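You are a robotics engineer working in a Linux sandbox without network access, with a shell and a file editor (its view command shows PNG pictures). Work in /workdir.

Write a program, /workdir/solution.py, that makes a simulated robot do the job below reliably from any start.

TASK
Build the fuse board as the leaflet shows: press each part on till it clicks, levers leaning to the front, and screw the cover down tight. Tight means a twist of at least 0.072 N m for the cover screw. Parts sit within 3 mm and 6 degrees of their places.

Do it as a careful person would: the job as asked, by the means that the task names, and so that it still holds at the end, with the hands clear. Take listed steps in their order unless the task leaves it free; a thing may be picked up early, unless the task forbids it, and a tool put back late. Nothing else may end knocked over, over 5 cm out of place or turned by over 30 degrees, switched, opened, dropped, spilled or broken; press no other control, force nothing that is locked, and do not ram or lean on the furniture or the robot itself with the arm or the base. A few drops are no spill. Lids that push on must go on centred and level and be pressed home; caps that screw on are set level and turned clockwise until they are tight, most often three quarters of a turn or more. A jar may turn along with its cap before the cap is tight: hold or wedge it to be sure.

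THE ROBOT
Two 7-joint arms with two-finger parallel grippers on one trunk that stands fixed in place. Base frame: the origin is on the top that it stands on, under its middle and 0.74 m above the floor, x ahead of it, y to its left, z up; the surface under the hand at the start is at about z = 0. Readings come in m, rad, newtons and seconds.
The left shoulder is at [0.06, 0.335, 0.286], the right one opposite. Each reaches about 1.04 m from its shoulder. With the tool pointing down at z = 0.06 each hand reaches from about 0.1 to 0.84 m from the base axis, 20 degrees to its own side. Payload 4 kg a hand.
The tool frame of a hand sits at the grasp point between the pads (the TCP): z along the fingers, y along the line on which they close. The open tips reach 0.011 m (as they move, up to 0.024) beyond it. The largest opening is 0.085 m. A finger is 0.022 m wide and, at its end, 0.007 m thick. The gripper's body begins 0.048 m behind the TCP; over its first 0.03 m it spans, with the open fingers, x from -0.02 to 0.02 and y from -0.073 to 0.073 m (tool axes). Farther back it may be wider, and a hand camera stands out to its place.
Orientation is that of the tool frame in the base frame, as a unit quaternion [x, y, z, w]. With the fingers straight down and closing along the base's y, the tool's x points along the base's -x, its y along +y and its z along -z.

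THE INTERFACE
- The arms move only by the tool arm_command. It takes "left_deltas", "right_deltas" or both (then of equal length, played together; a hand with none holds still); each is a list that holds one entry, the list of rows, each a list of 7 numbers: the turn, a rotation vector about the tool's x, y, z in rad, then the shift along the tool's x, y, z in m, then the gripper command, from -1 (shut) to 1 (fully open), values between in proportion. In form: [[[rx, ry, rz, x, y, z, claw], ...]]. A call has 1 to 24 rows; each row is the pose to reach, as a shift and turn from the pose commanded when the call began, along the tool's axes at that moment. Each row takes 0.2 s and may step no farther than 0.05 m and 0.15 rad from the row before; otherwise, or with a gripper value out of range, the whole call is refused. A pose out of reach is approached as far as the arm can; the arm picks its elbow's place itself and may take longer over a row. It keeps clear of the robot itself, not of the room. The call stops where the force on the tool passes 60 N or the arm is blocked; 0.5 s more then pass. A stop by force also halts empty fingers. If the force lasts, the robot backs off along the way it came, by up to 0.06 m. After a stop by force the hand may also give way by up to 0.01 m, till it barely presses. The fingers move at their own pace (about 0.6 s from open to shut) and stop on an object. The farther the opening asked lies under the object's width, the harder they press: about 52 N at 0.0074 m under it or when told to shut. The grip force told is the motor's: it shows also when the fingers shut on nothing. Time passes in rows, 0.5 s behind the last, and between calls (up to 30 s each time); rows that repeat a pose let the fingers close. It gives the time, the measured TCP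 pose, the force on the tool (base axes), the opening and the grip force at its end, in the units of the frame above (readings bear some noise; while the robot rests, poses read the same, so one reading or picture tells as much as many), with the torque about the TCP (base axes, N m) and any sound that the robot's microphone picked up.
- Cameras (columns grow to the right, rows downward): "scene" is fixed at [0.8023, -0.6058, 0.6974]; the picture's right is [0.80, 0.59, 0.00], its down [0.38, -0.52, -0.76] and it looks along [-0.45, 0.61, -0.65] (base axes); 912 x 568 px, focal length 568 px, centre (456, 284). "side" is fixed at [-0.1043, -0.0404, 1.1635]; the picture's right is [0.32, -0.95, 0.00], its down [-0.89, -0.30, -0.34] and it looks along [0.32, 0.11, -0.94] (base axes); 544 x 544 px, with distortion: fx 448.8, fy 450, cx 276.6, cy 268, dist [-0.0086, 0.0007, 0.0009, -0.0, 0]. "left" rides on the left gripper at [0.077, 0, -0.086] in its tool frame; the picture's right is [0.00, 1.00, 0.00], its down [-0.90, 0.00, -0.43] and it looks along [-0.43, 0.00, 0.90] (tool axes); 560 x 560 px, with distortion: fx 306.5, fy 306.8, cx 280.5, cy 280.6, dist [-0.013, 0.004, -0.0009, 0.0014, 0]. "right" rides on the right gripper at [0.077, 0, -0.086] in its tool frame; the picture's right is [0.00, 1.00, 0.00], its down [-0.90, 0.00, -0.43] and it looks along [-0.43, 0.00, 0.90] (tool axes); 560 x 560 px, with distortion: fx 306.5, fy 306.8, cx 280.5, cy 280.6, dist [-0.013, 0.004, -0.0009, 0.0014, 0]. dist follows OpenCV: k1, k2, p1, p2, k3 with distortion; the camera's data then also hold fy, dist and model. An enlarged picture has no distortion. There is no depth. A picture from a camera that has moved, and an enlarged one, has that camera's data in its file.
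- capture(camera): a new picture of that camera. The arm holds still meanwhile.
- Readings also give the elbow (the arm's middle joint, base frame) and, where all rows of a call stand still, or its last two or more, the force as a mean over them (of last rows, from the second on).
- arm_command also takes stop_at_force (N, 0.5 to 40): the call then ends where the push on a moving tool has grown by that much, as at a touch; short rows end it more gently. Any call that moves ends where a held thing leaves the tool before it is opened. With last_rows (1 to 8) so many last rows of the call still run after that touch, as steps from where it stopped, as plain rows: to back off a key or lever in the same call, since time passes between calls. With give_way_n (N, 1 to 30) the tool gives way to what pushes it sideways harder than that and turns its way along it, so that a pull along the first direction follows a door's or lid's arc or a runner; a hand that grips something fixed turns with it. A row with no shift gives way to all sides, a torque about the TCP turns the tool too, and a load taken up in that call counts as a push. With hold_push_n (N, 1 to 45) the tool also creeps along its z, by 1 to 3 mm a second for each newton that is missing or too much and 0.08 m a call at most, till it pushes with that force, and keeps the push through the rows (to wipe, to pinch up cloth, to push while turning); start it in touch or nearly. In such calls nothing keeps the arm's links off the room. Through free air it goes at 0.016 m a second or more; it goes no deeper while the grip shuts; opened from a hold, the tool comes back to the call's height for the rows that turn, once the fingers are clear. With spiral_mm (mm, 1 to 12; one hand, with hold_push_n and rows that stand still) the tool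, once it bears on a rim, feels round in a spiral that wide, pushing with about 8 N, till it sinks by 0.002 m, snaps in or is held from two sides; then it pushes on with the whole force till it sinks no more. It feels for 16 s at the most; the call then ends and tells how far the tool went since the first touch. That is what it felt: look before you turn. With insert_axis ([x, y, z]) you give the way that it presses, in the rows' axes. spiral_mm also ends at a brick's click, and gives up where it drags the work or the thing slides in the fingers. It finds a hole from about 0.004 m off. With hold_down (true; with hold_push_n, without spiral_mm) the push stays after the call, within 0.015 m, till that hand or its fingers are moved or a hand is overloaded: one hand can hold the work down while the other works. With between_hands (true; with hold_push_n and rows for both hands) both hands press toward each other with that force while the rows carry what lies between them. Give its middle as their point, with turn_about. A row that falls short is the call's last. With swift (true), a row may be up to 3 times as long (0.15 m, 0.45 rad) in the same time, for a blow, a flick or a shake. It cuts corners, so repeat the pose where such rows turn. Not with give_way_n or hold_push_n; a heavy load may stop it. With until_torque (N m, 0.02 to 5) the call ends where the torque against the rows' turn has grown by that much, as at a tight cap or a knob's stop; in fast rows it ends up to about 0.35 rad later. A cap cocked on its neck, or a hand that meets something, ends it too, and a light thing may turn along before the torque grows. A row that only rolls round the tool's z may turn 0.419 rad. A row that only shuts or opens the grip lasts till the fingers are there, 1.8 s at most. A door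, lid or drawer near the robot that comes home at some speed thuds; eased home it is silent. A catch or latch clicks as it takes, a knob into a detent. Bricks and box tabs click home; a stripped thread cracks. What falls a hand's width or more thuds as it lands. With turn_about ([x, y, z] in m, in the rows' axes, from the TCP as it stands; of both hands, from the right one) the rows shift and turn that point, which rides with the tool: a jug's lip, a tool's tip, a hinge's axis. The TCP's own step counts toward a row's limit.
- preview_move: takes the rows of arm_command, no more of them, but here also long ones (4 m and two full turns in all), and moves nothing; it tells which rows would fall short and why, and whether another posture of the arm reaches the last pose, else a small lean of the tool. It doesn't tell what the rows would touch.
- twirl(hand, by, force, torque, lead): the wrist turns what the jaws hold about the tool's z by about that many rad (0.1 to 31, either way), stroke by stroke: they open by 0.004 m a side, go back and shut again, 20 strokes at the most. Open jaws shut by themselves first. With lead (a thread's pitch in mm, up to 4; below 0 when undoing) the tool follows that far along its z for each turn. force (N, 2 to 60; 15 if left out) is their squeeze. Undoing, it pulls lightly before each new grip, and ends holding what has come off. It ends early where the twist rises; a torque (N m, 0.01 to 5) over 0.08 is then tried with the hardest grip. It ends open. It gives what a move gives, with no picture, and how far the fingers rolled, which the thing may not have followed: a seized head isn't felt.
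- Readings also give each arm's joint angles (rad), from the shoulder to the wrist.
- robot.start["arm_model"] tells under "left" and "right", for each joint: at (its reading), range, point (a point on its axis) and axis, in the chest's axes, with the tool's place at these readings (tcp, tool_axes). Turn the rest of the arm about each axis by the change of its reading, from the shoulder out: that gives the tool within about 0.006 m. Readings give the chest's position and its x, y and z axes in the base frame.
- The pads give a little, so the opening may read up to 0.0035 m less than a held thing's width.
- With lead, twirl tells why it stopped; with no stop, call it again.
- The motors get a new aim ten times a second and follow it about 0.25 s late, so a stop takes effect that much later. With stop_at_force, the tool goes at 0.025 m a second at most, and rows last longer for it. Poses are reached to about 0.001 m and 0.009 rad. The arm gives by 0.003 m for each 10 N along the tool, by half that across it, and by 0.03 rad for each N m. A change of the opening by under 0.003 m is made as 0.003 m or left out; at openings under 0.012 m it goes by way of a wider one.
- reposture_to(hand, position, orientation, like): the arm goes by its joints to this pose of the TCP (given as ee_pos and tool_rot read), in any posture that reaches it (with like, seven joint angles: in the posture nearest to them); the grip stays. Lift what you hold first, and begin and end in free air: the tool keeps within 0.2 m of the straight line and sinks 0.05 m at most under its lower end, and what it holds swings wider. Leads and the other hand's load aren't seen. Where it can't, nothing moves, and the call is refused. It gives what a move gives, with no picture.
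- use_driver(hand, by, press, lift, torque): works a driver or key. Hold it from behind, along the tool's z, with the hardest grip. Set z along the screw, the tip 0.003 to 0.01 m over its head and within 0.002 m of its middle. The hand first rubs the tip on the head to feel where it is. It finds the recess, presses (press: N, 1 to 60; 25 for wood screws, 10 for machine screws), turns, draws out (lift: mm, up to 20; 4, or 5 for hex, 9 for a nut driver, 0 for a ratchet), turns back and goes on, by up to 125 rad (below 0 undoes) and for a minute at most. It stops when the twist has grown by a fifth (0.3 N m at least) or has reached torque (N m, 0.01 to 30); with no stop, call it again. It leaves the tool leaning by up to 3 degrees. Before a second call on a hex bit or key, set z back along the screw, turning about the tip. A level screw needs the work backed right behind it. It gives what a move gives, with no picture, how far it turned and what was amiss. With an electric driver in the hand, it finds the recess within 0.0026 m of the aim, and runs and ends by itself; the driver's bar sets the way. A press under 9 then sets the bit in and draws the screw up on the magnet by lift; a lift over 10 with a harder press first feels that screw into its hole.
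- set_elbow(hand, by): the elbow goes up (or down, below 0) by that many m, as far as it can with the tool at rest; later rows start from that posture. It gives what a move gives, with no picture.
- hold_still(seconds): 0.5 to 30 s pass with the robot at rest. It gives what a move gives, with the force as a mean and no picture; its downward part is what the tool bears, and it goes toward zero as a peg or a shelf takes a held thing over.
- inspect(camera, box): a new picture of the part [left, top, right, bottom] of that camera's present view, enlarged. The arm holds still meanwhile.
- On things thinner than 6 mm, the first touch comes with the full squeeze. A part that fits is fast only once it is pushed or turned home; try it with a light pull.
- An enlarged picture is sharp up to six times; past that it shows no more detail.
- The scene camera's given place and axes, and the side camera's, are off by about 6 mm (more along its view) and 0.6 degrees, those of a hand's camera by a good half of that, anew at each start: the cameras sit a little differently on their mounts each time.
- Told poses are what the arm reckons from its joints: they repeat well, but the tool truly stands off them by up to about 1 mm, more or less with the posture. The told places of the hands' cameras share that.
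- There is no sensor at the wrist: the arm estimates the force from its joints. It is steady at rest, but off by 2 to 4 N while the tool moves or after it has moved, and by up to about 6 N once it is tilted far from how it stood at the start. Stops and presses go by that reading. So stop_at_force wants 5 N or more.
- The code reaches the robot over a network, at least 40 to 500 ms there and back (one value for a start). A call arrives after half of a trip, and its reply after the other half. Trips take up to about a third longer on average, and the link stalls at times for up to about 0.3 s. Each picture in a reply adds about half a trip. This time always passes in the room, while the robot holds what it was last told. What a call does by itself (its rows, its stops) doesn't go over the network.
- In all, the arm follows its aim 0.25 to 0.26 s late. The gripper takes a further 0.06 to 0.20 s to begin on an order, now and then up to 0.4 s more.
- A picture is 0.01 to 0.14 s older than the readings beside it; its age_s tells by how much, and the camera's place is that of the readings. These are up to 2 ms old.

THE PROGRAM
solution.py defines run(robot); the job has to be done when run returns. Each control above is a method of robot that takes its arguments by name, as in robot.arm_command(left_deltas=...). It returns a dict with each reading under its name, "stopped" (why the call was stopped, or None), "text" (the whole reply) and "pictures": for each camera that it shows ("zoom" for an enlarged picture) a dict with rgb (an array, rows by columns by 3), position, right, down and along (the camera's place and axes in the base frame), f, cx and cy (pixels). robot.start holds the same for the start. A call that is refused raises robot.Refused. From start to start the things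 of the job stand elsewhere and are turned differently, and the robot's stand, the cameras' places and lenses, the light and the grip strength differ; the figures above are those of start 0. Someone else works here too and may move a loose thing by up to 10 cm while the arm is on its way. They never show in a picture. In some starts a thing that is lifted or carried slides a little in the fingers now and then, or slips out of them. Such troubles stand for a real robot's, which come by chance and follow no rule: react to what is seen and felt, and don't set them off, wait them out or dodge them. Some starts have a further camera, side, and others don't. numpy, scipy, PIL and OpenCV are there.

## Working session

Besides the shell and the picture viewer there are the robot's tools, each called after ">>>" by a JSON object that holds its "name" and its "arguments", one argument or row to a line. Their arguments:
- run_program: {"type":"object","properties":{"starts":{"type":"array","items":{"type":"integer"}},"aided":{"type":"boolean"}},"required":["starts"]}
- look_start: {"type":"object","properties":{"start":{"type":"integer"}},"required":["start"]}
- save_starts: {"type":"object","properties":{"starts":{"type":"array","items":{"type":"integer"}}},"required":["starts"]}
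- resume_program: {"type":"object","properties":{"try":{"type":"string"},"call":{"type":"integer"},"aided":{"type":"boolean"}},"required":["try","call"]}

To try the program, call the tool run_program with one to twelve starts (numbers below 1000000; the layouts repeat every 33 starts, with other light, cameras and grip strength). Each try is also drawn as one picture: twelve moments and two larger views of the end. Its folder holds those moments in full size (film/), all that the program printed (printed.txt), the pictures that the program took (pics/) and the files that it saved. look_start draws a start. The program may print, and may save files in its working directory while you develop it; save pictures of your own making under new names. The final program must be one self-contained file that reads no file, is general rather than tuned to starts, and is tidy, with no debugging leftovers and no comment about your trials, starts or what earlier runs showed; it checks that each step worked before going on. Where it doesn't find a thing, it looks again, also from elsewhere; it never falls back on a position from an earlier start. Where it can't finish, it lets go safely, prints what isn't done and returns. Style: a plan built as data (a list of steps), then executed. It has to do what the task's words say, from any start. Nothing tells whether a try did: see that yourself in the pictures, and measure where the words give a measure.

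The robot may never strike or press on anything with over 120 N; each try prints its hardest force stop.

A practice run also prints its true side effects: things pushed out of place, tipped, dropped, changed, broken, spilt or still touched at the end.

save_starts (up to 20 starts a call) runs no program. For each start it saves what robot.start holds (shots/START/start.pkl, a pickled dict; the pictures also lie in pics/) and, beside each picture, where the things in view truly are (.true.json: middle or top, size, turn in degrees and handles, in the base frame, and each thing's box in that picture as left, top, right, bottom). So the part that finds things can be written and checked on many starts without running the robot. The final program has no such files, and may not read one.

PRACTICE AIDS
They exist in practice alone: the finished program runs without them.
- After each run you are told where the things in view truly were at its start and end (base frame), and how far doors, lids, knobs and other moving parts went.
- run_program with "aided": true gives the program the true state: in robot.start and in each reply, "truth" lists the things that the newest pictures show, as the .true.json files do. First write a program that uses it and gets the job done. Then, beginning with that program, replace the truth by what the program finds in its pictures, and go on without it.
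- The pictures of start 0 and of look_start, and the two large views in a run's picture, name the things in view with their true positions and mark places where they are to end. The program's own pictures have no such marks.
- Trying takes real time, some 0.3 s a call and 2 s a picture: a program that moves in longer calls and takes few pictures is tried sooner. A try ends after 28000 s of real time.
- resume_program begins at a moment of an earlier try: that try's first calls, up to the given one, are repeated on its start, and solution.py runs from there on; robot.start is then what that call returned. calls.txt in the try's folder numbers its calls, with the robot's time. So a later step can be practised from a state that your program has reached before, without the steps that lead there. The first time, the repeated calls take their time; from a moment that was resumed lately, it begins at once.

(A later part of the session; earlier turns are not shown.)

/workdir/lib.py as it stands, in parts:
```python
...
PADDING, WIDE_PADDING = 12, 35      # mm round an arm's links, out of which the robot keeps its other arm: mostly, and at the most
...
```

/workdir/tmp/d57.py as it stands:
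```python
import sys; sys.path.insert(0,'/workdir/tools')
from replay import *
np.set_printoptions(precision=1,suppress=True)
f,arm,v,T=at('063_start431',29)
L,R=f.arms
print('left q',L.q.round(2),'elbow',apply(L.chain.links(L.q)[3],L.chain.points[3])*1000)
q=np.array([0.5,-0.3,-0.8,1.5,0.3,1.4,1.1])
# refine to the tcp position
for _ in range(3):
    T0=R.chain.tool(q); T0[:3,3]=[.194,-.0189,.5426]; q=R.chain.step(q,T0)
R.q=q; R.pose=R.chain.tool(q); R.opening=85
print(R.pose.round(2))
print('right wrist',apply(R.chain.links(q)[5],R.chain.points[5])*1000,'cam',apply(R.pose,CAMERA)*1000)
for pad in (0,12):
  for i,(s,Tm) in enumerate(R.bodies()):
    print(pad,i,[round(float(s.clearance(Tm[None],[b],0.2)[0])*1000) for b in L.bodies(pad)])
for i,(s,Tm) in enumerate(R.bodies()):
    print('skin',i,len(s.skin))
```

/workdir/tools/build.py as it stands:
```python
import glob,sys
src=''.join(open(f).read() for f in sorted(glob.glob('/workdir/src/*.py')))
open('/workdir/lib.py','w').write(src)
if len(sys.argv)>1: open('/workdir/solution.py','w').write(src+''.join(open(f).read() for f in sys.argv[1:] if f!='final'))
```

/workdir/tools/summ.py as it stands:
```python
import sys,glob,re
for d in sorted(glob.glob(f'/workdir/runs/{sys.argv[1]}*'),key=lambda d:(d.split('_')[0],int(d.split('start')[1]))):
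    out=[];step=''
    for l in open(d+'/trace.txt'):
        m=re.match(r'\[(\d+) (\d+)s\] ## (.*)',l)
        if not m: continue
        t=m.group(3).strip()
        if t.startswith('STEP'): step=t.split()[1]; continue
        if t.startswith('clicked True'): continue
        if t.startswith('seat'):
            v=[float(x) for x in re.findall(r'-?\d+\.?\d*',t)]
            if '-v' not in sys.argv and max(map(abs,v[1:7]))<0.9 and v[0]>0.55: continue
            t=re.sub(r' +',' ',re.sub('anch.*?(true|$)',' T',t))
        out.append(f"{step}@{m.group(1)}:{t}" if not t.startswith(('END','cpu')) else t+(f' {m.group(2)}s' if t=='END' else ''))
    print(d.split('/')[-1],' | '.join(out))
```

>>> {"name": "resume_program", "arguments": {
  "try": "063_start431",
  "call": 128,
  "aided": true
}}

```text
start 431: the program ran to its end; ended at 581 s after 113 calls; force stops 0; side effects: none; picture: runs/067_start431/film.png
truly, at the start (base frame, m): fuse board cover middle [0.412, 0.334, 0.025], turned -92.0 degrees; blank module middle [0.375, -0.196, 0.036], turned -75.0 degrees; green breaker middle [0.233, -0.275, 0.041], turned -100.0 degrees; yellow breaker middle [0.198, -0.434, 0.041], turned -94.0 degrees; grey breaker middle [0.213, -0.375, 0.041], turned -101.0 degrees; blue breaker middle [0.242, -0.199, 0.041], turned -108.0 degrees; purple breaker middle [0.188, -0.325, 0.041], turned -103.0 degrees; earth leakage trip middle [0.28, -0.537, 0.018], turned -150.0 degrees; surge module middle [0.348, -0.389, 0.037], turned -57.0 degrees; main isolator middle [0.089, -0.132, 0.018], turned -78.0 degrees; busbar middle [0.107, 0.158, 0.01], turned 146.0 degrees; green terminal bar middle [0.645, -0.378, 0.008], turned 103.0 degrees;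 blue terminal bar middle [0.542, -0.357, 0.008], turned -10.0 degrees; cover screw middle [0.225, 0.242, 0.016], turned -90.0 degrees; cover screw middle [0.225, 0.198, 0.016], turned -90.0 degrees; leaflet middle [0.654, -0.06, 0.133], turned -92.0 degrees
truly, at the end (base frame, m): fuse board cover middle [0.412, 0.334, 0.025], turned -92.0 degrees; blank module middle [0.375, -0.196, 0.036], turned -75.0 degrees; green breaker middle [0.233, -0.275, 0.041], turned -100.0 degrees; yellow breaker middle [0.198, -0.434, 0.041], turned -94.0 degrees; grey breaker middle [0.213, -0.375, 0.041], turned -101.0 degrees; blue breaker middle [0.242, -0.199, 0.041], turned -108.0 degrees; purple breaker middle [0.188, -0.325, 0.041], turned -103.0 degrees; earth leakage trip middle [0.28, -0.537, 0.018], turned -150.0 degrees; surge module middle [0.348, -0.389, 0.037], turned -57.0 degrees; main isolator middle [0.089, -0.132, 0.018], turned -78.0 degrees; busbar middle [0.107, 0.158, 0.01], turned 146.0 degrees; green terminal bar middle [0.381, 0.043, 0.043], turned -90.0 degrees; blue terminal bar middle [0.382, -0.073, 0.043], turned -90.0 degrees; cover screw middle [0.225, 0.242, 0.016], turned -90.0 degrees; cover screw middle [0.225, 0.198, 0.016], turned -90.0 degrees; green screwdriver middle [0.49, -0.023, 0.015], turned -101.0 degrees
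```

```bash
cd /workdir; cut -c1-300 runs/067_start431/trace.txt | head -50
```

```text
[128 0s] ## STEP 2 press on the blue bar
[129 345s]   l mv 2  [381.5 -83.6 134.8] F [-1.4  2.   0. ] op 8.7 g 43.0
[130 345s]   look left 0
[130 345s]   in hand 0.1s blue bar support 0.76 [-0.1 -0.  -0.8] [ 0.1 -1.9  0.1]
[131 350s]   r mv 12  [422.2 -66.  609.6] F [-2.4  1.6 -2.4] op 84.9 g 0.1 q [-0.2 -0.1 -0.9  1.2  0.2  1.3  0.2]
[132 352s]   r mv 13  [362.4 -33.2 588.7] F [-0.3  2.3 -2.2] op 84.9 g 0.0 q [-0.1 -0.2 -0.9  1.3  0.2  1.3  0.5] right hand out of reach, approached as far as the arm can: row 4 (row 4: the arm would meet the other arm; short by 0.024 m and 0.122 rad)
[133 357s]   r mv 14  [ 609.2 -367.3  557.9] F [-1.2  1.7 -0.8] op 84.9 g 0.0 q [-0.5  0.2 -0.6  1.   0.2  1.3 -0.1]
[134 359s]   r mv 2  [ 623.8 -448.9  535.1] F [-1.2  1.8 -1.8] op 84.9 g 0.1
[134 359s] ##   the right arm was stopped: it fell short
[135 360s]   l mv 2  [381.5 -83.6 134.9] F [-1.4  1.9  0. ] op 8.7 g 42.7
[136 362s]   r mv 2  [ 623.8 -448.8  535.2] F [-1.2  2.  -1.8] op 84.9 g 0.1
[137 366s]   l mv 11  [380.8 -74.  135.7] F [0.3 1.1 0.5] op 8.7 g 42.9 q [ 0.8  0.8 -0.1  1.2 -0.1  1.3 -0.6]
[138 369s]   l mv 11  [381.  -63.5 135.6] F [0.3 0.5 0.8] op 8.7 g 42.8 q [ 0.8  0.6  0.2  1.7 -0.5  0.8 -1.5]
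[139 370s]   l mv 4  [381.4 -60.9 134.4] F [0.5 1.9 0.2] op 8.7 g 42.6
[140 370s]   look left 1
[140 370s]   in hand 0.3s blue bar support 0.74 [-0.3 -0.  -0.7] [ 0.5 -1.9 -0.3]
[141 375s]   r mv 11  [ 541.3 -326.1  380.6] F [ 1.8 -0.3 -0.5] op 84.9 g 0.0 q [-0.1  0.5 -0.3  1.   0.3  1.7 -1.7]
[142 378s]   r mv 11  [ 460.9 -204.   225.6] F [ 1.2  0.2 -3.4] op 84.9 g 0.0 q [-0.2  0.5 -0.2  1.6 -0.4  1.3 -2.7]
[143 380s]   r mv 3  [ 444.5 -180.9  197.6] F [-1.6 -1.3 -1.8] op 84.9 g 0.1
[143 380s]   helper ('right', array([-0.6, -0.1, -0.8]))
[144 380s]   look left 2
[144 380s]   in hand 0.3s blue bar support 0.76 [-0.3  0.  -0.6] [ 0.6 -1.9 -0.3]
[145 380s]   look right 3
[145 380s]   gauge 0.72 [ 0.7 -0.2 58.9] [ 0.6  0.2 -0.1] anch [ 0.9 -0.6 -0.2] [ 0.9  0.9 -0.4] true [ 0.1 -0.2 58.2]
[146 383s]   l mv 1  [381.5 -61.1 134.5] F [0.4 1.8 0.3] op 8.7 g 42.2
[146 383s] ##   the blue bar has slid in the fingers
[147 385s]   l mv 2  [381.5 -61.1 134.5] F [0.4 1.8 0.1] op 8.7 g 43.4
[148 386s]   r mv 2  [ 444.5 -180.8  197.7] F [-1.8 -1.4 -1.7] op 84.9 g 0.1
[149 401s]   r mv 11  [ 525.6 -303.3  353.6] F [ 1.4 -1.  -2.4] op 84.9 g 0.1 q [-0.1  0.5 -0.3  1.1  0.1  1.7 -1.9]
[150 405s]   r mv 11  [ 609.4 -425.8  508.1] F [-0.6  0.4 -1.3] op 84.9 g 0.0 q [-0.4  0.3 -0.5  1.   0.4  1.4 -0.5]
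[151 406s]   r mv 3  [ 622.4 -449.   535.8] F [ 0.6  1.4 -0.4] op 84.9 g 0.1
[152 410s]   l mv 12  [462.9 -10.7 228.6] F [ 0.4  0.7 -0.3] op 8.7 g 42.9 q [ 0.1  0.6 -0.3  1.7 -0.8  1.  -0.1]
[153 413s]   r mv 12  [ 558.2 -263.4  342.2] F [ 0.  -1.4 -2.4] op 44.9 g 0.1 q [-0.4  0.5 -0.5  1.3 -0.2  1.4 -1.4]
[154 417s]   r mv 12  [ 462.6 -120.1  269.1] F [-2.  -0.4 -3.6] op 44.9 g 0.1 q [-0.2  0.6 -0.3  1.6 -0.6  1.4 -2.6]
[155 418s]   r mv 2  [ 457.  -109.9  267.3] F [ 0.4 -1.7 -3.8] op 44.9 g 0.0
[156 419s]   l mv 1  [462.7 -10.8 228.7] F [ 0.4  0.7 -0.2] op 8.7 g 42.7
[157 419s]   look left 4
[157 419s]   in hand 0.1s blue bar support 0.79 [-0.2  0.1 -0.8] [ 0.5 -1.8 -0.1]
[158 419s]   look right 5
[159 422s]   r mv 1  [ 455.8 -110.3  267.1] F [-1.4 -0.8 -4. ] op 44.9 g 0.0
[160 427s]   r mv 19 {'stop_at_force': 9} [432.7 -57.5 217.5] F [-1.7  0.5 -3.4] op 44.9 g 0.1
[161 428s]   r mv 2  [433.1 -57.8 217.9] F [-1.7  0.6 -3.7] op 25.3 g 42.8
[162 430s]   l mv 2  [462.6 -10.7 228.8] F [-0.6  1.1  0. ] op 28.8 g 0.1
[163 432s]   l mv 5  [472.9  41.8 281.9] F [-0.7  1.2  0.4] op 28.8 g 0.1
[164 436s]   l mv 10  [599.  378.4 494.2] F [-0.2  2.   1.6] op 28.8 g 0.0 q [-0.2  0.2 -0.   1.1 -0.1  1.4 -0.1]
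[165 438s]   l mv 3  [622.6 448.3 535.7] F [-1.5  2.5  0.2] op 28.8 g 0.1
[166 441s]   r mv 11  [433.4 -90.2 173.3] F [ 0.5 -2.4 -2.2] op 25.3 g 43.2 q [-0.1  0.7 -0.5  1.7 -0.3  1.  -1.6]
[167 444s]   r mv 11  [ 454.6 -126.9  151.8] F [-0.1 -1.2 -2.1] op 25.3 g 42.6 q [-0.2  0.7 -0.8  1.7  0.2  1.  -0.6]
[168 448s]   r mv 11  [ 492.4 -158.2  153.2] F [ 0.3 -0.2 -0.3] op 25.3 g 43.0 q [-0.2  0.8 -1.   1.6  0.7  1.1  0.4]
[169 450s]   r mv 6  [ 499.8 -161.5   86.7] F [ 1.2  1.2 -2. ] op 25.3 g 43.1
```

```bash
cd /workdir && sed -e 's/q=np.array(\[0.5,-0.3,-0.8,1.5,0.3,1.4,1.1\])/q=np.array([-.1,-.2,-.9,1.3,.2,1.3,.5])/; s/\[.194,-.0189,.5426\]/[.3624,-.0332,.5887]/' tmp/d57.py > tmp/d57b.py; python tools/build.py; python tmp/d57b.py | sed -n '6,12p'; grep "##" runs/067_start431/trace.txt | cut -c1-200
```

```text
right wrist [ 161.5 -100.8  814.2] cam [314.2  19.3 679.5]
0 0 [187, 200, 24, -9, 99]
0 1 [200, 200, 200, 200, 200]
0 2 [200, 200, 200, 200, 200]
0 3 [200, 200, 147, 199, 200]
0 4 [200, 200, 86, 121, 163]
12 0 [187, 200, 16, -20, 96]
[128 0s] ## STEP 2 press on the blue bar
[134 359s] ##   the right arm was stopped: it fell short
[146 383s] ##   the blue bar has slid in the fingers
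[241 581s] ## END
[241 581s] ## cpu 32 wall 295 mem 261
```

```bash
cd /workdir && echo "dict()" > tmp/cfg.txt; python tools/build.py tools/devrun.py; rm -rf runs/059*/views runs/061*/views runs/062*/views
```

```text
(no output)
```

>>> {"name": "run_program", "arguments": {
  "starts": [437,439,440,441,442,443,444,445,446,447],
  "aided": true
}}

```text
start 437: the program ran to its end; ended at 1718 s after 1062 calls; force stops 0; side effects: none; picture: runs/068_start437/film.png
truly, at the start (base frame, m): fuse board cover middle [0.395, 0.4, 0.025], turned -89.0 degrees; blank module middle [0.391, -0.177, 0.036], turned -89.0 degrees; green breaker middle [0.365, -0.098, 0.041], turned -87.0 degrees; yellow breaker middle [0.233, -0.327, 0.041], turned -88.0 degrees; grey breaker middle [0.232, -0.177, 0.041], turned -111.0 degrees; blue breaker middle [0.117, -0.038, 0.041], turned -101.0 degrees; purple breaker middle [0.237, -0.233, 0.041], turned -94.0 degrees; earth leakage trip middle [0.368, -0.278, 0.041], turned -83.0 degrees; surge module middle [0.367, -0.33, 0.037], turned -98.0 degrees; main isolator middle [0.12, -0.174, 0.018], turned 53.0 degrees; busbar middle [0.215, 0.459, 0.01], turned 9.0 degrees; green terminal bar middle [0.49, -0.314, 0.008], turned 157.0 degrees; blue terminal bar middle [0.474, -0.227, 0.008], turned -9.0 degrees; leaflet middle [0.625, 0.086, 0.133], turned -91.0 degrees; green screwdriver middle [0.468, 0.107, 0.015], turned -85.0 degrees
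truly, at the end (base frame, m): fuse board cover middle [0.316, 0.084, 0.065], turned -90.0 degrees; blank module middle [0.305, 0.175, 0.045], turned -90.0 degrees; green breaker middle [0.306, 0.157, 0.05], turned -90.0 degrees; yellow breaker middle [0.305, 0.139, 0.05], turned -90.0 degrees; grey breaker middle [0.306, 0.121, 0.05], turned -90.0 degrees; blue breaker middle [0.305, 0.103, 0.05], turned -90.0 degrees; purple breaker middle [0.306, 0.085, 0.05], turned -90.0 degrees; earth leakage trip middle [0.305, 0.058, 0.05], turned -90.0 degrees; surge module middle [0.306, 0.031, 0.046], turned -90.0 degrees; main isolator middle [0.305, 0.004, 0.05], turned -90.0 degrees; busbar middle [0.263, 0.112, 0.061], turned -90.0 degrees; green terminal bar middle [0.381, 0.143, 0.043], turned -90.0 degrees; blue terminal bar middle [0.381, 0.027, 0.043], turned -90.0 degrees; cover screw middle [0.316, -0.038, 0.069], turned 54.0 degrees

start 439: the program ran to its end; ended at 2083 s after 1104 calls; force stops 0; side effects: none; picture: runs/068_start439/film.png
truly, at the start (base frame, m): fuse board cover middle [0.359, 0.484, 0.025], turned -93.0 degrees; blank module middle [0.294, -0.18, 0.036], turned -70.0 degrees; green breaker middle [0.133, -0.107, 0.041], turned -88.0 degrees; yellow breaker middle [0.083, -0.174, 0.041], turned -128.0 degrees; grey breaker middle [0.229, -0.263, 0.041], turned -86.0 degrees; blue breaker middle [0.238, -0.082, 0.041], turned -54.0 degrees; purple breaker middle [0.189, -0.158, 0.041], turned -104.0 degrees; earth leakage trip middle [0.193, -0.382, 0.018], turned -92.0 degrees; surge module middle [0.323, -0.301, 0.037], turned -91.0 degrees; main isolator middle [0.41, -0.139, 0.018], turned 150.0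 degrees; busbar middle [0.029, 0.446, 0.01], turned -78.0 degrees; green terminal bar middle [0.478, -0.246, 0.008], turned 130.0 degrees; blue terminal bar middle [0.398, -0.044, 0.008], turned -165.0 degrees; cover screw middle [0.175, 0.392, 0.016], turned -90.0 degrees; leaflet middle [0.607, 0.121, 0.133], turned -91.0 degrees; green screwdriver middle [0.437, 0.104, 0.015], turned -100.0 degrees
truly, at the end (base frame, m): fuse board cover middle [0.266, 0.135, 0.065], turned -90.0 degrees; blank module middle [0.256, 0.225, 0.045], turned -90.0 degrees; green breaker middle [0.255, 0.207, 0.05], turned -90.0 degrees; yellow breaker middle [0.255, 0.189, 0.05], turned -90.0 degrees; grey breaker middle [0.255, 0.171, 0.05], turned -90.0 degrees; blue breaker middle [0.256, 0.153, 0.05], turned -90.0 degrees; purple breaker middle [0.255, 0.135, 0.05], turned -90.0 degrees; earth leakage trip middle [0.255, 0.108, 0.05], turned -90.0 degrees; surge module middle [0.255, 0.081, 0.046], turned -90.0 degrees; main isolator middle [0.255, 0.053, 0.05], turned -90.0 degrees; busbar middle [0.213, 0.162, 0.061], turned -90.0 degrees; green terminal bar middle [0.331, 0.193, 0.043], turned -90.0 degrees; blue terminal bar middle [0.331, 0.077, 0.043], turned -90.0 degrees; cover screw middle [0.265, 0.012, 0.069], turned -49.0 degrees

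start 440: the program ran to its end; ended at 1996 s after 1098 calls; force stops 0; side effects: none; picture: runs/068_start440/film.png
truly, at the start (base frame, m): fuse board cover middle [0.385, 0.494, 0.025], turned -79.0 degrees; blank module middle [0.379, -0.094, 0.036], turned -90.0 degrees; green breaker middle [0.217, 0.018, 0.041], turned -92.0 degrees; yellow breaker middle [0.135, -0.24, 0.041], turned -82.0 degrees; grey breaker middle [0.339, -0.195, 0.041], turned -68.0 degrees; blue breaker middle [0.366, -0.005, 0.041], turned -99.0 degrees; purple breaker middle [0.164, -0.067, 0.041], turned -62.0 degrees; earth leakage trip middle [0.091, 0.119, 0.018], turned 65.0 degrees; surge module middle [0.394, -0.271, 0.037], turned -110.0 degrees; main isolator middle [0.559, -0.226, 0.018], turned -44.0 degrees; busbar middle [0.138, 0.503, 0.01], turned -115.0 degrees; green terminal bar middle [0.54, -0.142, 0.008], turned 3.0 degrees; blue terminal bar middle [0.5, -0.064, 0.008], turned 24.0 degrees; cover screw middle [0.225, 0.442, 0.016], turned -90.0 degrees; cover screw middle [0.225, 0.398, 0.016], turned -90.0 degrees; leaflet middle [0.629, 0.198, 0.133], turned -90.0 degrees
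truly, at the end (base frame, m): fuse board cover middle [0.316, 0.186, 0.065], turned -90.0 degrees; blank module middle [0.305, 0.275, 0.045], turned -90.0 degrees; green breaker middle [0.306, 0.257, 0.05], turned -90.0 degrees; yellow breaker middle [0.305, 0.239, 0.05], turned -90.0 degrees; grey breaker middle [0.305, 0.221, 0.05], turned -90.0 degrees; blue breaker middle [0.306, 0.203, 0.05], turned -90.0 degrees; purple breaker middle [0.306, 0.185, 0.05], turned -90.0 degrees; earth leakage trip middle [0.305, 0.158, 0.05], turned -90.0 degrees; surge module middle [0.305, 0.131, 0.046], turned -90.0 degrees; main isolator middle [0.306, 0.104, 0.05], turned -90.0 degrees; busbar middle [0.263, 0.212, 0.061], turned -90.0 degrees; green terminal bar middle [0.381, 0.243, 0.043], turned 90.0 degrees; blue terminal bar middle [0.381, 0.127, 0.043], turned -90.0 degrees; cover screw middle [0.315, 0.062, 0.069], turned 117.0 degrees

start 441: the program ran to its end; ended at 2352 s after 1263 calls; force stops 0; side effects: none; picture: runs/068_start441/film.png
truly, at the start (base frame, m): fuse board cover middle [0.387, 0.554, 0.025], turned -86.0 degrees; blank module middle [0.349, -0.09, 0.036], turned -85.0 degrees; green breaker middle [0.206, 0.023, 0.041], turned -94.0 degrees; yellow breaker middle [0.325, -0.224, 0.041], turned -93.0 degrees; grey breaker middle [0.159, -0.21, 0.041], turned -69.0 degrees; blue breaker middle [0.278, -0.044, 0.041], turned -79.0 degrees; purple breaker middle [0.298, -0.165, 0.041], turned -86.0 degrees; earth leakage trip middle [0.075, 0.118, 0.018], turned -155.0 degrees; surge module middle [0.47, -0.171, 0.037], turned -54.0 degrees; main isolator middle [0.113, -0.081, 0.018], turned -86.0 degrees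; busbar middle [0.148, 0.578, 0.01], turned 1.0 degrees; green terminal bar middle [0.449, -0.276, 0.008], turned -168.0 degrees; blue terminal bar middle [0.497, -0.041, 0.008], turned 125.0 degrees; leaflet middle [0.647, 0.261, 0.133], turned -92.0 degrees; green screwdriver middle [0.468, 0.157, 0.015], turned -93.0 degrees
truly, at the end (base frame, m): fuse board cover middle [0.316, 0.185, 0.065], turned -90.0 degrees; blank module middle [0.305, 0.275, 0.045], turned -90.0 degrees; green breaker middle [0.305, 0.257, 0.05], turned -90.0 degrees; yellow breaker middle [0.305, 0.239, 0.05], turned -90.0 degrees; grey breaker middle [0.306, 0.221, 0.05], turned -90.0 degrees; blue breaker middle [0.305, 0.203, 0.05], turned -90.0 degrees; purple breaker middle [0.306, 0.185, 0.05], turned -90.0 degrees; earth leakage trip middle [0.305, 0.159, 0.05], turned -90.0 degrees; surge module middle [0.306, 0.131, 0.046], turned -90.0 degrees; main isolator middle [0.306, 0.104, 0.05], turned -90.0 degrees; busbar middle [0.263, 0.212, 0.061], turned -90.0 degrees; green terminal bar middle [0.381, 0.243, 0.043], turned 90.0 degrees; blue terminal bar middle [0.381, 0.127, 0.043], turned 91.0 degrees; cover screw middle [0.315, 0.062, 0.069], turned 98.0 degrees

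start 442: the program ran to its end; ended at 1865 s after 1127 calls; force stops 0; side effects: none; picture: runs/068_start442/film.png
truly, at the start (base frame, m): fuse board cover middle [0.315, 0.588, 0.025], turned -92.0 degrees; blank module middle [0.269, -0.048, 0.036], turned -81.0 degrees; green breaker middle [0.163, -0.026, 0.041], turned -87.0 degrees; yellow breaker middle [0.104, -0.176, 0.041], turned -93.0 degrees; grey breaker middle [0.079, -0.078, 0.041], turned -66.0 degrees; blue breaker middle [0.152, 0.02, 0.041], turned -89.0 degrees; purple breaker middle [0.266, 0.041, 0.041], turned -94.0 degrees; earth leakage trip middle [0.33, -0.117, 0.041], turned -104.0 degrees; surge module middle [0.309, -0.182, 0.037], turned -90.0 degrees; main isolator middle [0.44, 0.026, 0.018], turned 103.0 degrees; busbar middle [-0.005, 0.65, 0.01], turned 90.0 degrees; green terminal bar middle [0.389, -0.296, 0.008], turned 84.0 degrees; blue terminal bar middle [0.505, -0.093, 0.008], turned -164.0 degrees; leaflet middle [0.578, 0.344, 0.133], turned -91.0 degrees; green screwdriver middle [0.427, 0.22, 0.015], turned -98.0 degrees
truly, at the end (base frame, m): fuse board cover middle [0.266, 0.235, 0.065], turned -90.0 degrees; blank module middle [0.255, 0.325, 0.045], turned -90.0 degrees; green breaker middle [0.256, 0.307, 0.05], turned -90.0 degrees; yellow breaker middle [0.255, 0.289, 0.05], turned -90.0 degrees; grey breaker middle [0.255, 0.271, 0.05], turned -90.0 degrees; blue breaker middle [0.255, 0.253, 0.05], turned -90.0 degrees; purple breaker middle [0.256, 0.234, 0.05], turned -90.0 degrees; earth leakage trip middle [0.255, 0.208, 0.05], turned -90.0 degrees; surge module middle [0.255, 0.18, 0.046], turned -90.0 degrees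; main isolator middle [0.255, 0.153, 0.05], turned -90.0 degrees; busbar middle [0.213, 0.262, 0.061], turned -90.0 degrees; green terminal bar middle [0.331, 0.293, 0.043], turned 90.0 degrees; blue terminal bar middle [0.331, 0.177, 0.043], turned -90.0 degrees; cover screw middle [0.265, 0.112, 0.069], turned 103.0 degrees

start 443: the program ran to its end; ended at 1975 s after 1126 calls; force stops 0; side effects: none; picture: runs/068_start443/film.png
truly, at the start (base frame, m): fuse board cover middle [0.453, 0.533, 0.025], turned 9.0 degrees; blank module middle [0.398, -0.117, 0.036], turned -103.0 degrees; green breaker middle [0.231, -0.087, 0.041], turned -85.0 degrees; yellow breaker middle [0.203, -0.28, 0.041], turned -78.0 degrees; grey breaker middle [0.107, -0.058, 0.041], turned -116.0 degrees; blue breaker middle [0.273, -0.045, 0.041], turned -97.0 degrees; purple breaker middle [0.333, -0.171, 0.041], turned -78.0 degrees; earth leakage trip middle [0.399, -0.018, 0.018], turned -43.0 degrees; surge module middle [0.359, -0.23, 0.037], turned -73.0 degrees; main isolator middle [0.122, -0.189, 0.018], turned 61.0 degrees; busbar middle [0.131, 0.547, 0.01], turned 83.0 degrees; green terminal bar middle [0.487, -0.059, 0.008], turned 97.0 degrees; blue terminal bar middle [0.52, -0.175, 0.008], turned -153.0 degrees; cover screw middle [0.225, 0.442, 0.016], turned -90.0 degrees; cover screw middle [0.225, 0.398, 0.016], turned -90.0 degrees; green screwdriver middle [0.488, 0.154, 0.015], turned -85.0 degrees
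truly, at the end (base frame, m): fuse board cover middle [0.316, 0.185, 0.065], turned -90.0 degrees; blank module middle [0.305, 0.275, 0.045], turned -90.0 degrees; green breaker middle [0.305, 0.257, 0.05], turned -90.0 degrees; yellow breaker middle [0.306, 0.239, 0.05], turned -90.0 degrees; grey breaker middle [0.306, 0.221, 0.05], turned -90.0 degrees; blue breaker middle [0.306, 0.203, 0.05], turned -90.0 degrees; purple breaker middle [0.306, 0.185, 0.05], turned -90.0 degrees; earth leakage trip middle [0.305, 0.158, 0.05], turned -90.0 degrees; surge module middle [0.305, 0.131, 0.046], turned -90.0 degrees; main isolator middle [0.306, 0.104, 0.05], turned -90.0 degrees; busbar middle [0.263, 0.212, 0.061], turned -90.0 degrees; green terminal bar middle [0.381, 0.243, 0.043], turned -90.0 degrees; blue terminal bar middle [0.381, 0.127, 0.043], turned -90.0 degrees; cover screw middle [0.315, 0.062, 0.07], turned 130.0 degrees

start 444: the program ran to its end; ended at 1859 s after 1103 calls; force stops 0; side effects: none; picture: runs/068_start444/film.png
truly, at the start (base frame, m): fuse board cover middle [0.396, 0.535, 0.025], turned -91.0 degrees; blank module middle [0.361, -0.108, 0.036], turned -111.0 degrees; green breaker middle [0.352, -0.031, 0.041], turned -100.0 degrees; yellow breaker middle [0.256, -0.247, 0.041], turned -97.0 degrees; grey breaker middle [0.231, -0.07, 0.041], turned -100.0 degrees; blue breaker middle [0.144, 0.02, 0.041], turned -53.0 degrees; purple breaker middle [0.241, -0.171, 0.041], turned -111.0 degrees; earth leakage trip middle [0.048, -0.155, 0.018], turned -80.0 degrees; surge module middle [0.356, -0.227, 0.037], turned -90.0 degrees; main isolator middle [0.594, -0.196, 0.018], turned 174.0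 degrees; busbar middle [0.214, 0.589, 0.01], turned -4.0 degrees; green terminal bar middle [0.472, -0.302, 0.008], turned -8.0 degrees; blue terminal bar middle [0.487, -0.095, 0.008], turned 122.0 degrees; leaflet middle [0.631, 0.275, 0.133], turned -89.0 degrees; green screwdriver middle [0.477, 0.215, 0.015], turned -92.0 degrees
truly, at the end (base frame, m): fuse board cover middle [0.317, 0.184, 0.065], turned -90.0 degrees; blank module middle [0.306, 0.275, 0.045], turned -90.0 degrees; green breaker middle [0.306, 0.257, 0.05], turned -90.0 degrees; yellow breaker middle [0.306, 0.239, 0.05], turned -90.0 degrees; grey breaker middle [0.305, 0.221, 0.05], turned -90.0 degrees; blue breaker middle [0.306, 0.203, 0.05], turned -90.0 degrees; purple breaker middle [0.305, 0.185, 0.05], turned -90.0 degrees; earth leakage trip middle [0.305, 0.159, 0.05], turned -90.0 degrees; surge module middle [0.306, 0.131, 0.046], turned -90.0 degrees; main isolator middle [0.305, 0.105, 0.05], turned -90.0 degrees; busbar middle [0.263, 0.212, 0.061], turned -90.0 degrees; green terminal bar middle [0.381, 0.243, 0.043], turned 90.0 degrees; blue terminal bar middle [0.381, 0.127, 0.043], turned 90.0 degrees; cover screw middle [0.315, 0.062, 0.069], turned 95.0 degrees

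start 445: the program ran to its end; ended at 1936 s after 1172 calls; force stops 0; side effects: none; picture: runs/068_start445/film.png
truly, at the start (base frame, m): fuse board cover middle [0.902, -0.116, 0.025], turned 180.0 degrees; blank module middle [0.285, 0.055, 0.036], turned -179.0 degrees; green breaker middle [0.328, 0.1, 0.041], turned -173.0 degrees; yellow breaker middle [0.126, 0.016, 0.041], turned -178.0 degrees; grey breaker middle [0.183, 0.038, 0.041], turned 154.0 degrees; blue breaker middle [0.38, 0.045, 0.041], turned -178.0 degrees; purple breaker middle [0.242, 0.093, 0.041], turned -175.0 degrees; earth leakage trip middle [0.426, 0.04, 0.041], turned 1.0 degrees; surge module middle [0.154, -0.097, 0.037], turned -172.0 degrees; main isolator middle [0.437, 0.216, 0.018], turned -11.0 degrees; busbar middle [0.972, 0.027, 0.01], turned -1.0 degrees; green terminal bar middle [0.376, -0.132, 0.008], turned 6.0 degrees; blue terminal bar middle [0.237, -0.147, 0.008], turned 72.0 degrees; cover screw middle [0.842, 0.074, 0.016], turned -180.0 degrees; cover screw middle [0.798, 0.074, 0.016], turned -180.0 degrees; leaflet middle [0.572, -0.343, 0.133], turned 179.0 degrees
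truly, at the end (base frame, m): fuse board cover middle [0.585, -0.016, 0.065], turned 180.0 degrees; blank module middle [0.675, -0.005, 0.045], turned -180.0 degrees; green breaker middle [0.657, -0.006, 0.05], turned 180.0 degrees; yellow breaker middle [0.639, -0.005, 0.05], turned -180.0 degrees; grey breaker middle [0.621, -0.005, 0.05], turned 180.0 degrees; blue breaker middle [0.603, -0.005, 0.05], turned 180.0 degrees; purple breaker middle [0.585, -0.005, 0.05], turned -180.0 degrees; earth leakage trip middle [0.558, -0.005, 0.05], turned -180.0 degrees; surge module middle [0.531, -0.006, 0.046], turned 180.0 degrees; main isolator middle [0.504, -0.006, 0.05], turned 180.0 degrees; busbar middle [0.612, 0.037, 0.061], turned -180.0 degrees; green terminal bar middle [0.643, -0.081, 0.043], turned 0.0 degrees; blue terminal bar middle [0.527, -0.082, 0.043], turned 180.0 degrees; cover screw middle [0.462, -0.015, 0.069], turned -40.0 degrees; cover screw middle [0.708, -0.015, 0.069], turned 124.0 degrees

start 446: the program ran to its end; ended at 2013 s after 1209 calls; force stops 0; side effects: none; picture: runs/068_start446/film.png
truly, at the start (base frame, m): fuse board cover middle [0.327, 0.481, 0.025], turned -90.0 degrees; blank module middle [0.246, -0.158, 0.036], turned -80.0 degrees; green breaker middle [0.302, -0.056, 0.041], turned -121.0 degrees; yellow breaker middle [0.185, -0.284, 0.041], turned -114.0 degrees; grey breaker middle [0.217, -0.223, 0.041], turned -104.0 degrees; blue breaker middle [0.106, 0.0, 0.041], turned -61.0 degrees; purple breaker middle [0.137, -0.079, 0.041], turned -92.0 degrees; earth leakage trip middle [0.034, -0.103, 0.018], turned 147.0 degrees; surge module middle [0.377, -0.285, 0.037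], turned -86.0 degrees; main isolator middle [0.233, -0.39, 0.018], turned -32.0 degrees; busbar middle [-0.051, 0.405, 0.01], turned -7.0 degrees; green terminal bar middle [0.426, -0.189, 0.008], turned 172.0 degrees; blue terminal bar middle [0.563, -0.229, 0.008], turned 157.0 degrees; cover screw middle [0.175, 0.392, 0.016], turned -90.0 degrees; cover screw middle [0.175, 0.348, 0.016], turned -90.0 degrees; leaflet middle [0.588, 0.078, 0.133], turned -97.0 degrees
truly, at the end (base frame, m): fuse board cover middle [0.266, 0.135, 0.065], turned -90.0 degrees; blank module middle [0.256, 0.225, 0.045], turned -90.0 degrees; green breaker middle [0.256, 0.207, 0.05], turned -90.0 degrees; yellow breaker middle [0.256, 0.189, 0.05], turned -90.0 degrees; grey breaker middle [0.256, 0.171, 0.05], turned -90.0 degrees; blue breaker middle [0.256, 0.153, 0.05], turned -90.0 degrees; purple breaker middle [0.256, 0.135, 0.05], turned -90.0 degrees; earth leakage trip middle [0.255, 0.109, 0.05], turned -90.0 degrees; surge module middle [0.255, 0.081, 0.046], turned -90.0 degrees; main isolator middle [0.255, 0.054, 0.05], turned -90.0 degrees; busbar middle [0.213, 0.162, 0.061], turned -90.0 degrees; green terminal bar middle [0.331, 0.193, 0.043], turned -90.0 degrees; blue terminal bar middle [0.331, 0.077, 0.043], turned 90.0 degrees; cover screw middle [0.265, 0.012, 0.069], turned -64.0 degrees; cover screw middle [0.265, 0.258, 0.069], turned -167.0 degrees

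start 447: the program ran to its end; ended at 1975 s after 1124 calls; force stops 0; side effects: none; picture: runs/068_start447/film.png
truly, at the start (base frame, m): fuse board cover middle [0.381, 0.553, 0.025], turned -82.0 degrees; blank module middle [0.356, -0.132, 0.036], turned -64.0 degrees; green breaker middle [0.223, -0.077, 0.041], turned -74.0 degrees; yellow breaker middle [0.144, -0.212, 0.041], turned -64.0 degrees; grey breaker middle [0.251, -0.197, 0.041], turned -106.0 degrees; blue breaker middle [0.235, 0.014, 0.041], turned -119.0 degrees; purple breaker middle [0.139, -0.138, 0.041], turned -78.0 degrees; earth leakage trip middle [0.186, -0.357, 0.018], turned -126.0 degrees; surge module middle [0.386, -0.21, 0.037], turned -99.0 degrees; main isolator middle [0.131, 0.098, 0.018], turned -30.0 degrees; green terminal bar middle [0.362, -0.315, 0.008], turned -4.0 degrees; blue terminal bar middle [0.385, -0.029, 0.008], turned -150.0 degrees; cover screw middle [0.225, 0.442, 0.016], turned -90.0 degrees; cover screw middle [0.225, 0.398, 0.016], turned -90.0 degrees; green screwdriver middle [0.461, 0.241, 0.015], turned -97.0 degrees; leaflet middle [0.631, 0.23, 0.133], turned -94.0 degrees
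truly, at the end (base frame, m): fuse board cover middle [0.315, 0.184, 0.065], turned -90.0 degrees; blank module middle [0.306, 0.275, 0.045], turned -90.0 degrees; green breaker middle [0.306, 0.257, 0.05], turned -90.0 degrees; yellow breaker middle [0.306, 0.239, 0.05], turned -90.0 degrees; grey breaker middle [0.305, 0.221, 0.05], turned -90.0 degrees; blue breaker middle [0.305, 0.203, 0.05], turned -90.0 degrees; purple breaker middle [0.306, 0.185, 0.05], turned -90.0 degrees; earth leakage trip middle [0.305, 0.158, 0.05], turned -90.0 degrees; surge module middle [0.305, 0.131, 0.046], turned -90.0 degrees; main isolator middle [0.305, 0.104, 0.05], turned -90.0 degrees; green terminal bar middle [0.381, 0.243, 0.043], turned 90.0 degrees; blue terminal bar middle [0.381, 0.127, 0.043], turned 90.0 degrees; cover screw middle [0.315, 0.062, 0.069], turned 97.0 degrees
```

```bash
cd /workdir; python tools/summ.py 068 | sed 's/| 13@[0-9]*:seat[^|]*//; s/ | 1[67]@[0-9]*:wound [0-9]* max/ max/g' | cut -c1-700
```

```text
068_start437 13@595:touched -1.1 max 0.39 | 16@849:tight at 0.24 N m max 0.57 | 17@1033:tight at 0.47 N m | END 1718s | cpu 230 wall 2661 mem 369
068_start439 1@67:the green bar can't be made out in the hand | 13@695:touched -0.5 max 0.39 | 16@916:tight at 0.35 N m max 0.39 | 17@1077:tight at 0.25 N m | END 2083s | cpu 222 wall 3092 mem 369
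068_start440 12@604:the busbar is not as it was | 13@665:touched -0.5 max 0.40 | 16@902:tight at 0.39 N m max 0.36 | 17@1073:tight at 0.26 N m | END 1996s | cpu 197 wall 3014 mem 369
068_start441 1@79:the green bar has slid in the fingers | 2@182:the blue bar has slid in the fingers | 7@470:the blue breaker wasn't lifted: stopped in row 5 (right hand): the held thing left the tool; the commanded pose is now the measured one | 13@769:touched -0.6 | 14@782:the first screw wasn't lifted: stopped in row 4 (right hand): the held thing left the tool; the commanded pose is now the measured one max 0.32 | 16@1057:tight at 0.29 N m max 0.45 | 17@1239:tight at 0.33 N m | END 2352s | cpu 242 wall 3630 mem 370
068_start442 8@385:the grey breaker is not as it was | 13@651:the cover is not as it was | 13@691:touched -0.9 max 0.77 | 16@935:tight at 0.64 N m max 0.33 | 17@1101:tight at 0.33 N m | END 1865s | cpu 199 wall 2790 mem 365
068_start443 13@682:touched -0.5 max 0.57 | 16@932:tight at 0.44 N m max 0.34 | 17@1099:tight at 0.27 N m | END 1975s | cpu 218 wall 3030 mem 371
068_start444 2@102:the blue bar is not as it was | 7@384:the blue breaker wasn't lifted: stopped in row 5 (right hand): the held thing left the tool; the commanded pose is now the measured one | 13@661:touched -0.7 max 0.68 | 16@910:tight at 0.54 N m max 0.50 | 17@1077:tight at 0.36 N m | END 1859s | cpu 220 wall 2950 mem 372
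068_start445 8@401:the right arm was stopped: stopped in row 4 (right hand): the held thing left the tool; the commanded pose is now the measured one | 8@425:no route for the right arm | 13@728:touched -0.7 max 0.38 | 16@970:tight at 0.25 N m max 0.36 | 17@1144:tight at 0.24 N m | END 1936s | cpu 196 wall 3007 mem 368
068_start446 12@646:the fingers shut to 0 mm at the busbar | 12@657:no way to take the busbar is found | 12@665:no way to take the busbar is found | 13@752:touched -0.5 max 0.34 | 16@1006:tight at 0.27 N m max 0.41 | 17@1183:tight at 0.35 N m | END 2013s | cpu 245 wall 3100 mem 370
068_start447 13@672:touched -1.6 max 0.35 | 16@922:tight at 0.28 N m max 0.53 | 17@1097:tight at 0.36 N m | END 1975s | cpu 227 wall 3086 mem 370
```

```bash
cd /workdir && grep -h "heard" runs/068*/trace.txt runs/063*/trace.txt | sed 's/.*heard/heard/' | cut -c1-40 | sort | uniq -c; sed -n '/STEP 12/,/STEP 13/p' runs/068_start446/trace.txt | grep -v " mv [0-9]*  " | cut -c1-200 | head -60
```

```text
    228 heard: snap
      1 heard: snap stopped in row 11 (left hand
      1 heard: thud stopped in row 4 (right hand
[598 1030s] ## STEP 12 press on the busbar
[604 1046s]   approach 1.1s ('left', 10, 0.71, 42)
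[605 1046s]   look left 129
[605 1046s]   find 0.3s busbar:0.71@[-51.8 404.4   9.5]
[607 1047s]   look left 130
[607 1047s]   find 0.3s busbar:0.76@[-51.5 404.3   9.5]
[609 1052s]   l mv 16 {'stop_at_force': 9} [-61.  395.8  35.1] F [ 2.  -0.6 -1.1] op 19.5 g 0.0
[612 1055s]   look left 131
[612 1055s]   in hand 0.3s busbar support 0.73 [-0.1  0.5  0.7] [-0.1 -0.2  0.5]
[616 1066s]   look left 132
[616 1066s]   in hand 0.1s busbar support 0.78 [-0.2  0.6  1. ] [-0.5 -0.1  0.4]
[618 1070s]   l mv 14 {'stop_at_force': 9} [ 56.9 193.2  41.9] F [-1.5 -1.1  0.1] op 9.9 g 67.0
[619 1073s]   l mv 9 {'stop_at_force': 5} [ 57.1 192.7  35.2] F [-1.5 -1.5  2.6] op 9.9 g 66.7 stopped in row 9 (left hand): the force on the tool changed by as much as was asked; the commanded pose n
[622 1075s]   look left 133
[622 1075s]   find 0.4s busbar:0.73@[ 45.3 194.7   9.5]
[625 1084s]   l reposture_to 0  [622.7 448.8 535.8] F [ 1.1 -1.4 -2. ] op 19.5 g 0.0 q [-0.2  0.3  0.   1.  -0.   1.3  0. ]
[628 1092s]   approach 0.3s ('right', 10, 0.09, 15)
[629 1092s]   look right 134
[629 1092s]   find 0.4s busbar:0.69@[ 44.5 194.8   9.5]
[631 1098s]   r mv 16 {'stop_at_force': 9} [ 55.1 197.2  36.2] F [-0.9  0.5  3.2] op 19.5 g 0.1
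[634 1102s]   route 1.3s NONE
[642 1120s]   look left 135
[642 1120s]   find 0.4s busbar:0.78@[-24.6 267.3   9.5]
[646 1129s]   look left 136
[646 1129s]   find 0.8s busbar:0.73@[-24.6 267.1   9.5]
[646 1129s] ##   the fingers shut to 0 mm at the busbar
[648 1132s]   approach 0.6s None
[654 1146s]   look right 137
[654 1146s]   find 0.4s busbar:0.53@[-24.7 266.7   9.5]
[657 1153s]   look right 138
[657 1153s]   find 0.8s busbar:0.68@[-24.8 266.6   9.5]
[657 1153s] ##   no way to take the busbar is found
[659 1156s]   approach 0.5s None
[662 1165s]   look right 139
[662 1165s]   find 0.4s busbar:0.53@[-24.3 266.8   9.5]
[665 1170s]   look right 140
[665 1170s]   find 0.7s busbar:0.69@[-24.6 266.6   9.5]
[665 1170s] ##   no way to take the busbar is found
[674 1192s]   approach 0.8s ('left', 10, 2.44, 62)
[675 1192s]   look left 141
[675 1192s]   find 0.3s busbar:0.84@[-25.2 266.7   9.5]
[677 1197s]   l mv 15 {'stop_at_force': 9} [ -0.6 248.3  30.7] F [-1.5 -0.8  0.8] op 19.5 g 0.1
[680 1200s]   look left 142
[680 1200s]   in hand 0.0s busbar support 0.83 [ 0.1  0.7 -0.3] [ 0.2  0.1 -0.3]
[686 1213s]   look left 143
[686 1213s]   in hand 0.2s busbar support 0.74 [ 1.2  0.8 -0.8] [ 0.2 -0.8 -0.6]
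[687 1213s]   look right 144
[689 1218s]   r mv 19 {'stop_at_force': 9} [444.2  57.1 240.9] F [-1.8  0.1  2.8] op 20.1 g 0.1
[696 1230s]   look right 145
[696 1230s]   in hand 0.3s busbar support 0.71 [-1.2  0.2  2.3] [ 0.1 -0.1  0. ]
[699 1238s]   helper ('left', array([ 0.6, -0.1, -0.8]))
[700 1238s]   look right 146
[700 1238s]   in hand 0.3s busbar support 0.72 [-1.4  0.2  2.7] [ 0.2 -0.1 -0. ]
[701 1238s]   look left 147
[701 1238s]   gauge 0.69 [-0.9  0.3 50.6] [0.7 0.6 0.3] anch [-0.1  0.7  0.3] [-0.4  0.1  0. ] true [-0.9  0.6 50. ]
[704 1243s]   r mv 10 {'stop_at_force': 9} [203.4 143.9  98.3] F [-1.4  1.2  2.7] op 9.9 g 67.4
[705 1243s]   look right 148
[705 1243s]   in hand 0.3s busbar support 0.70 [-0.6  0.1  1.6] [ 0.1  0.3 -0. ]
[706 1243s]   look left 149
[706 1243s]   gauge 0.66 [ 0.2 -0.2 12.6] [-0.1  0.  -0.4] anch [-0.4  0.1  0.5] [-0.3  0.1 -0.1] true [ 0.1 -0.4 12. ]
```

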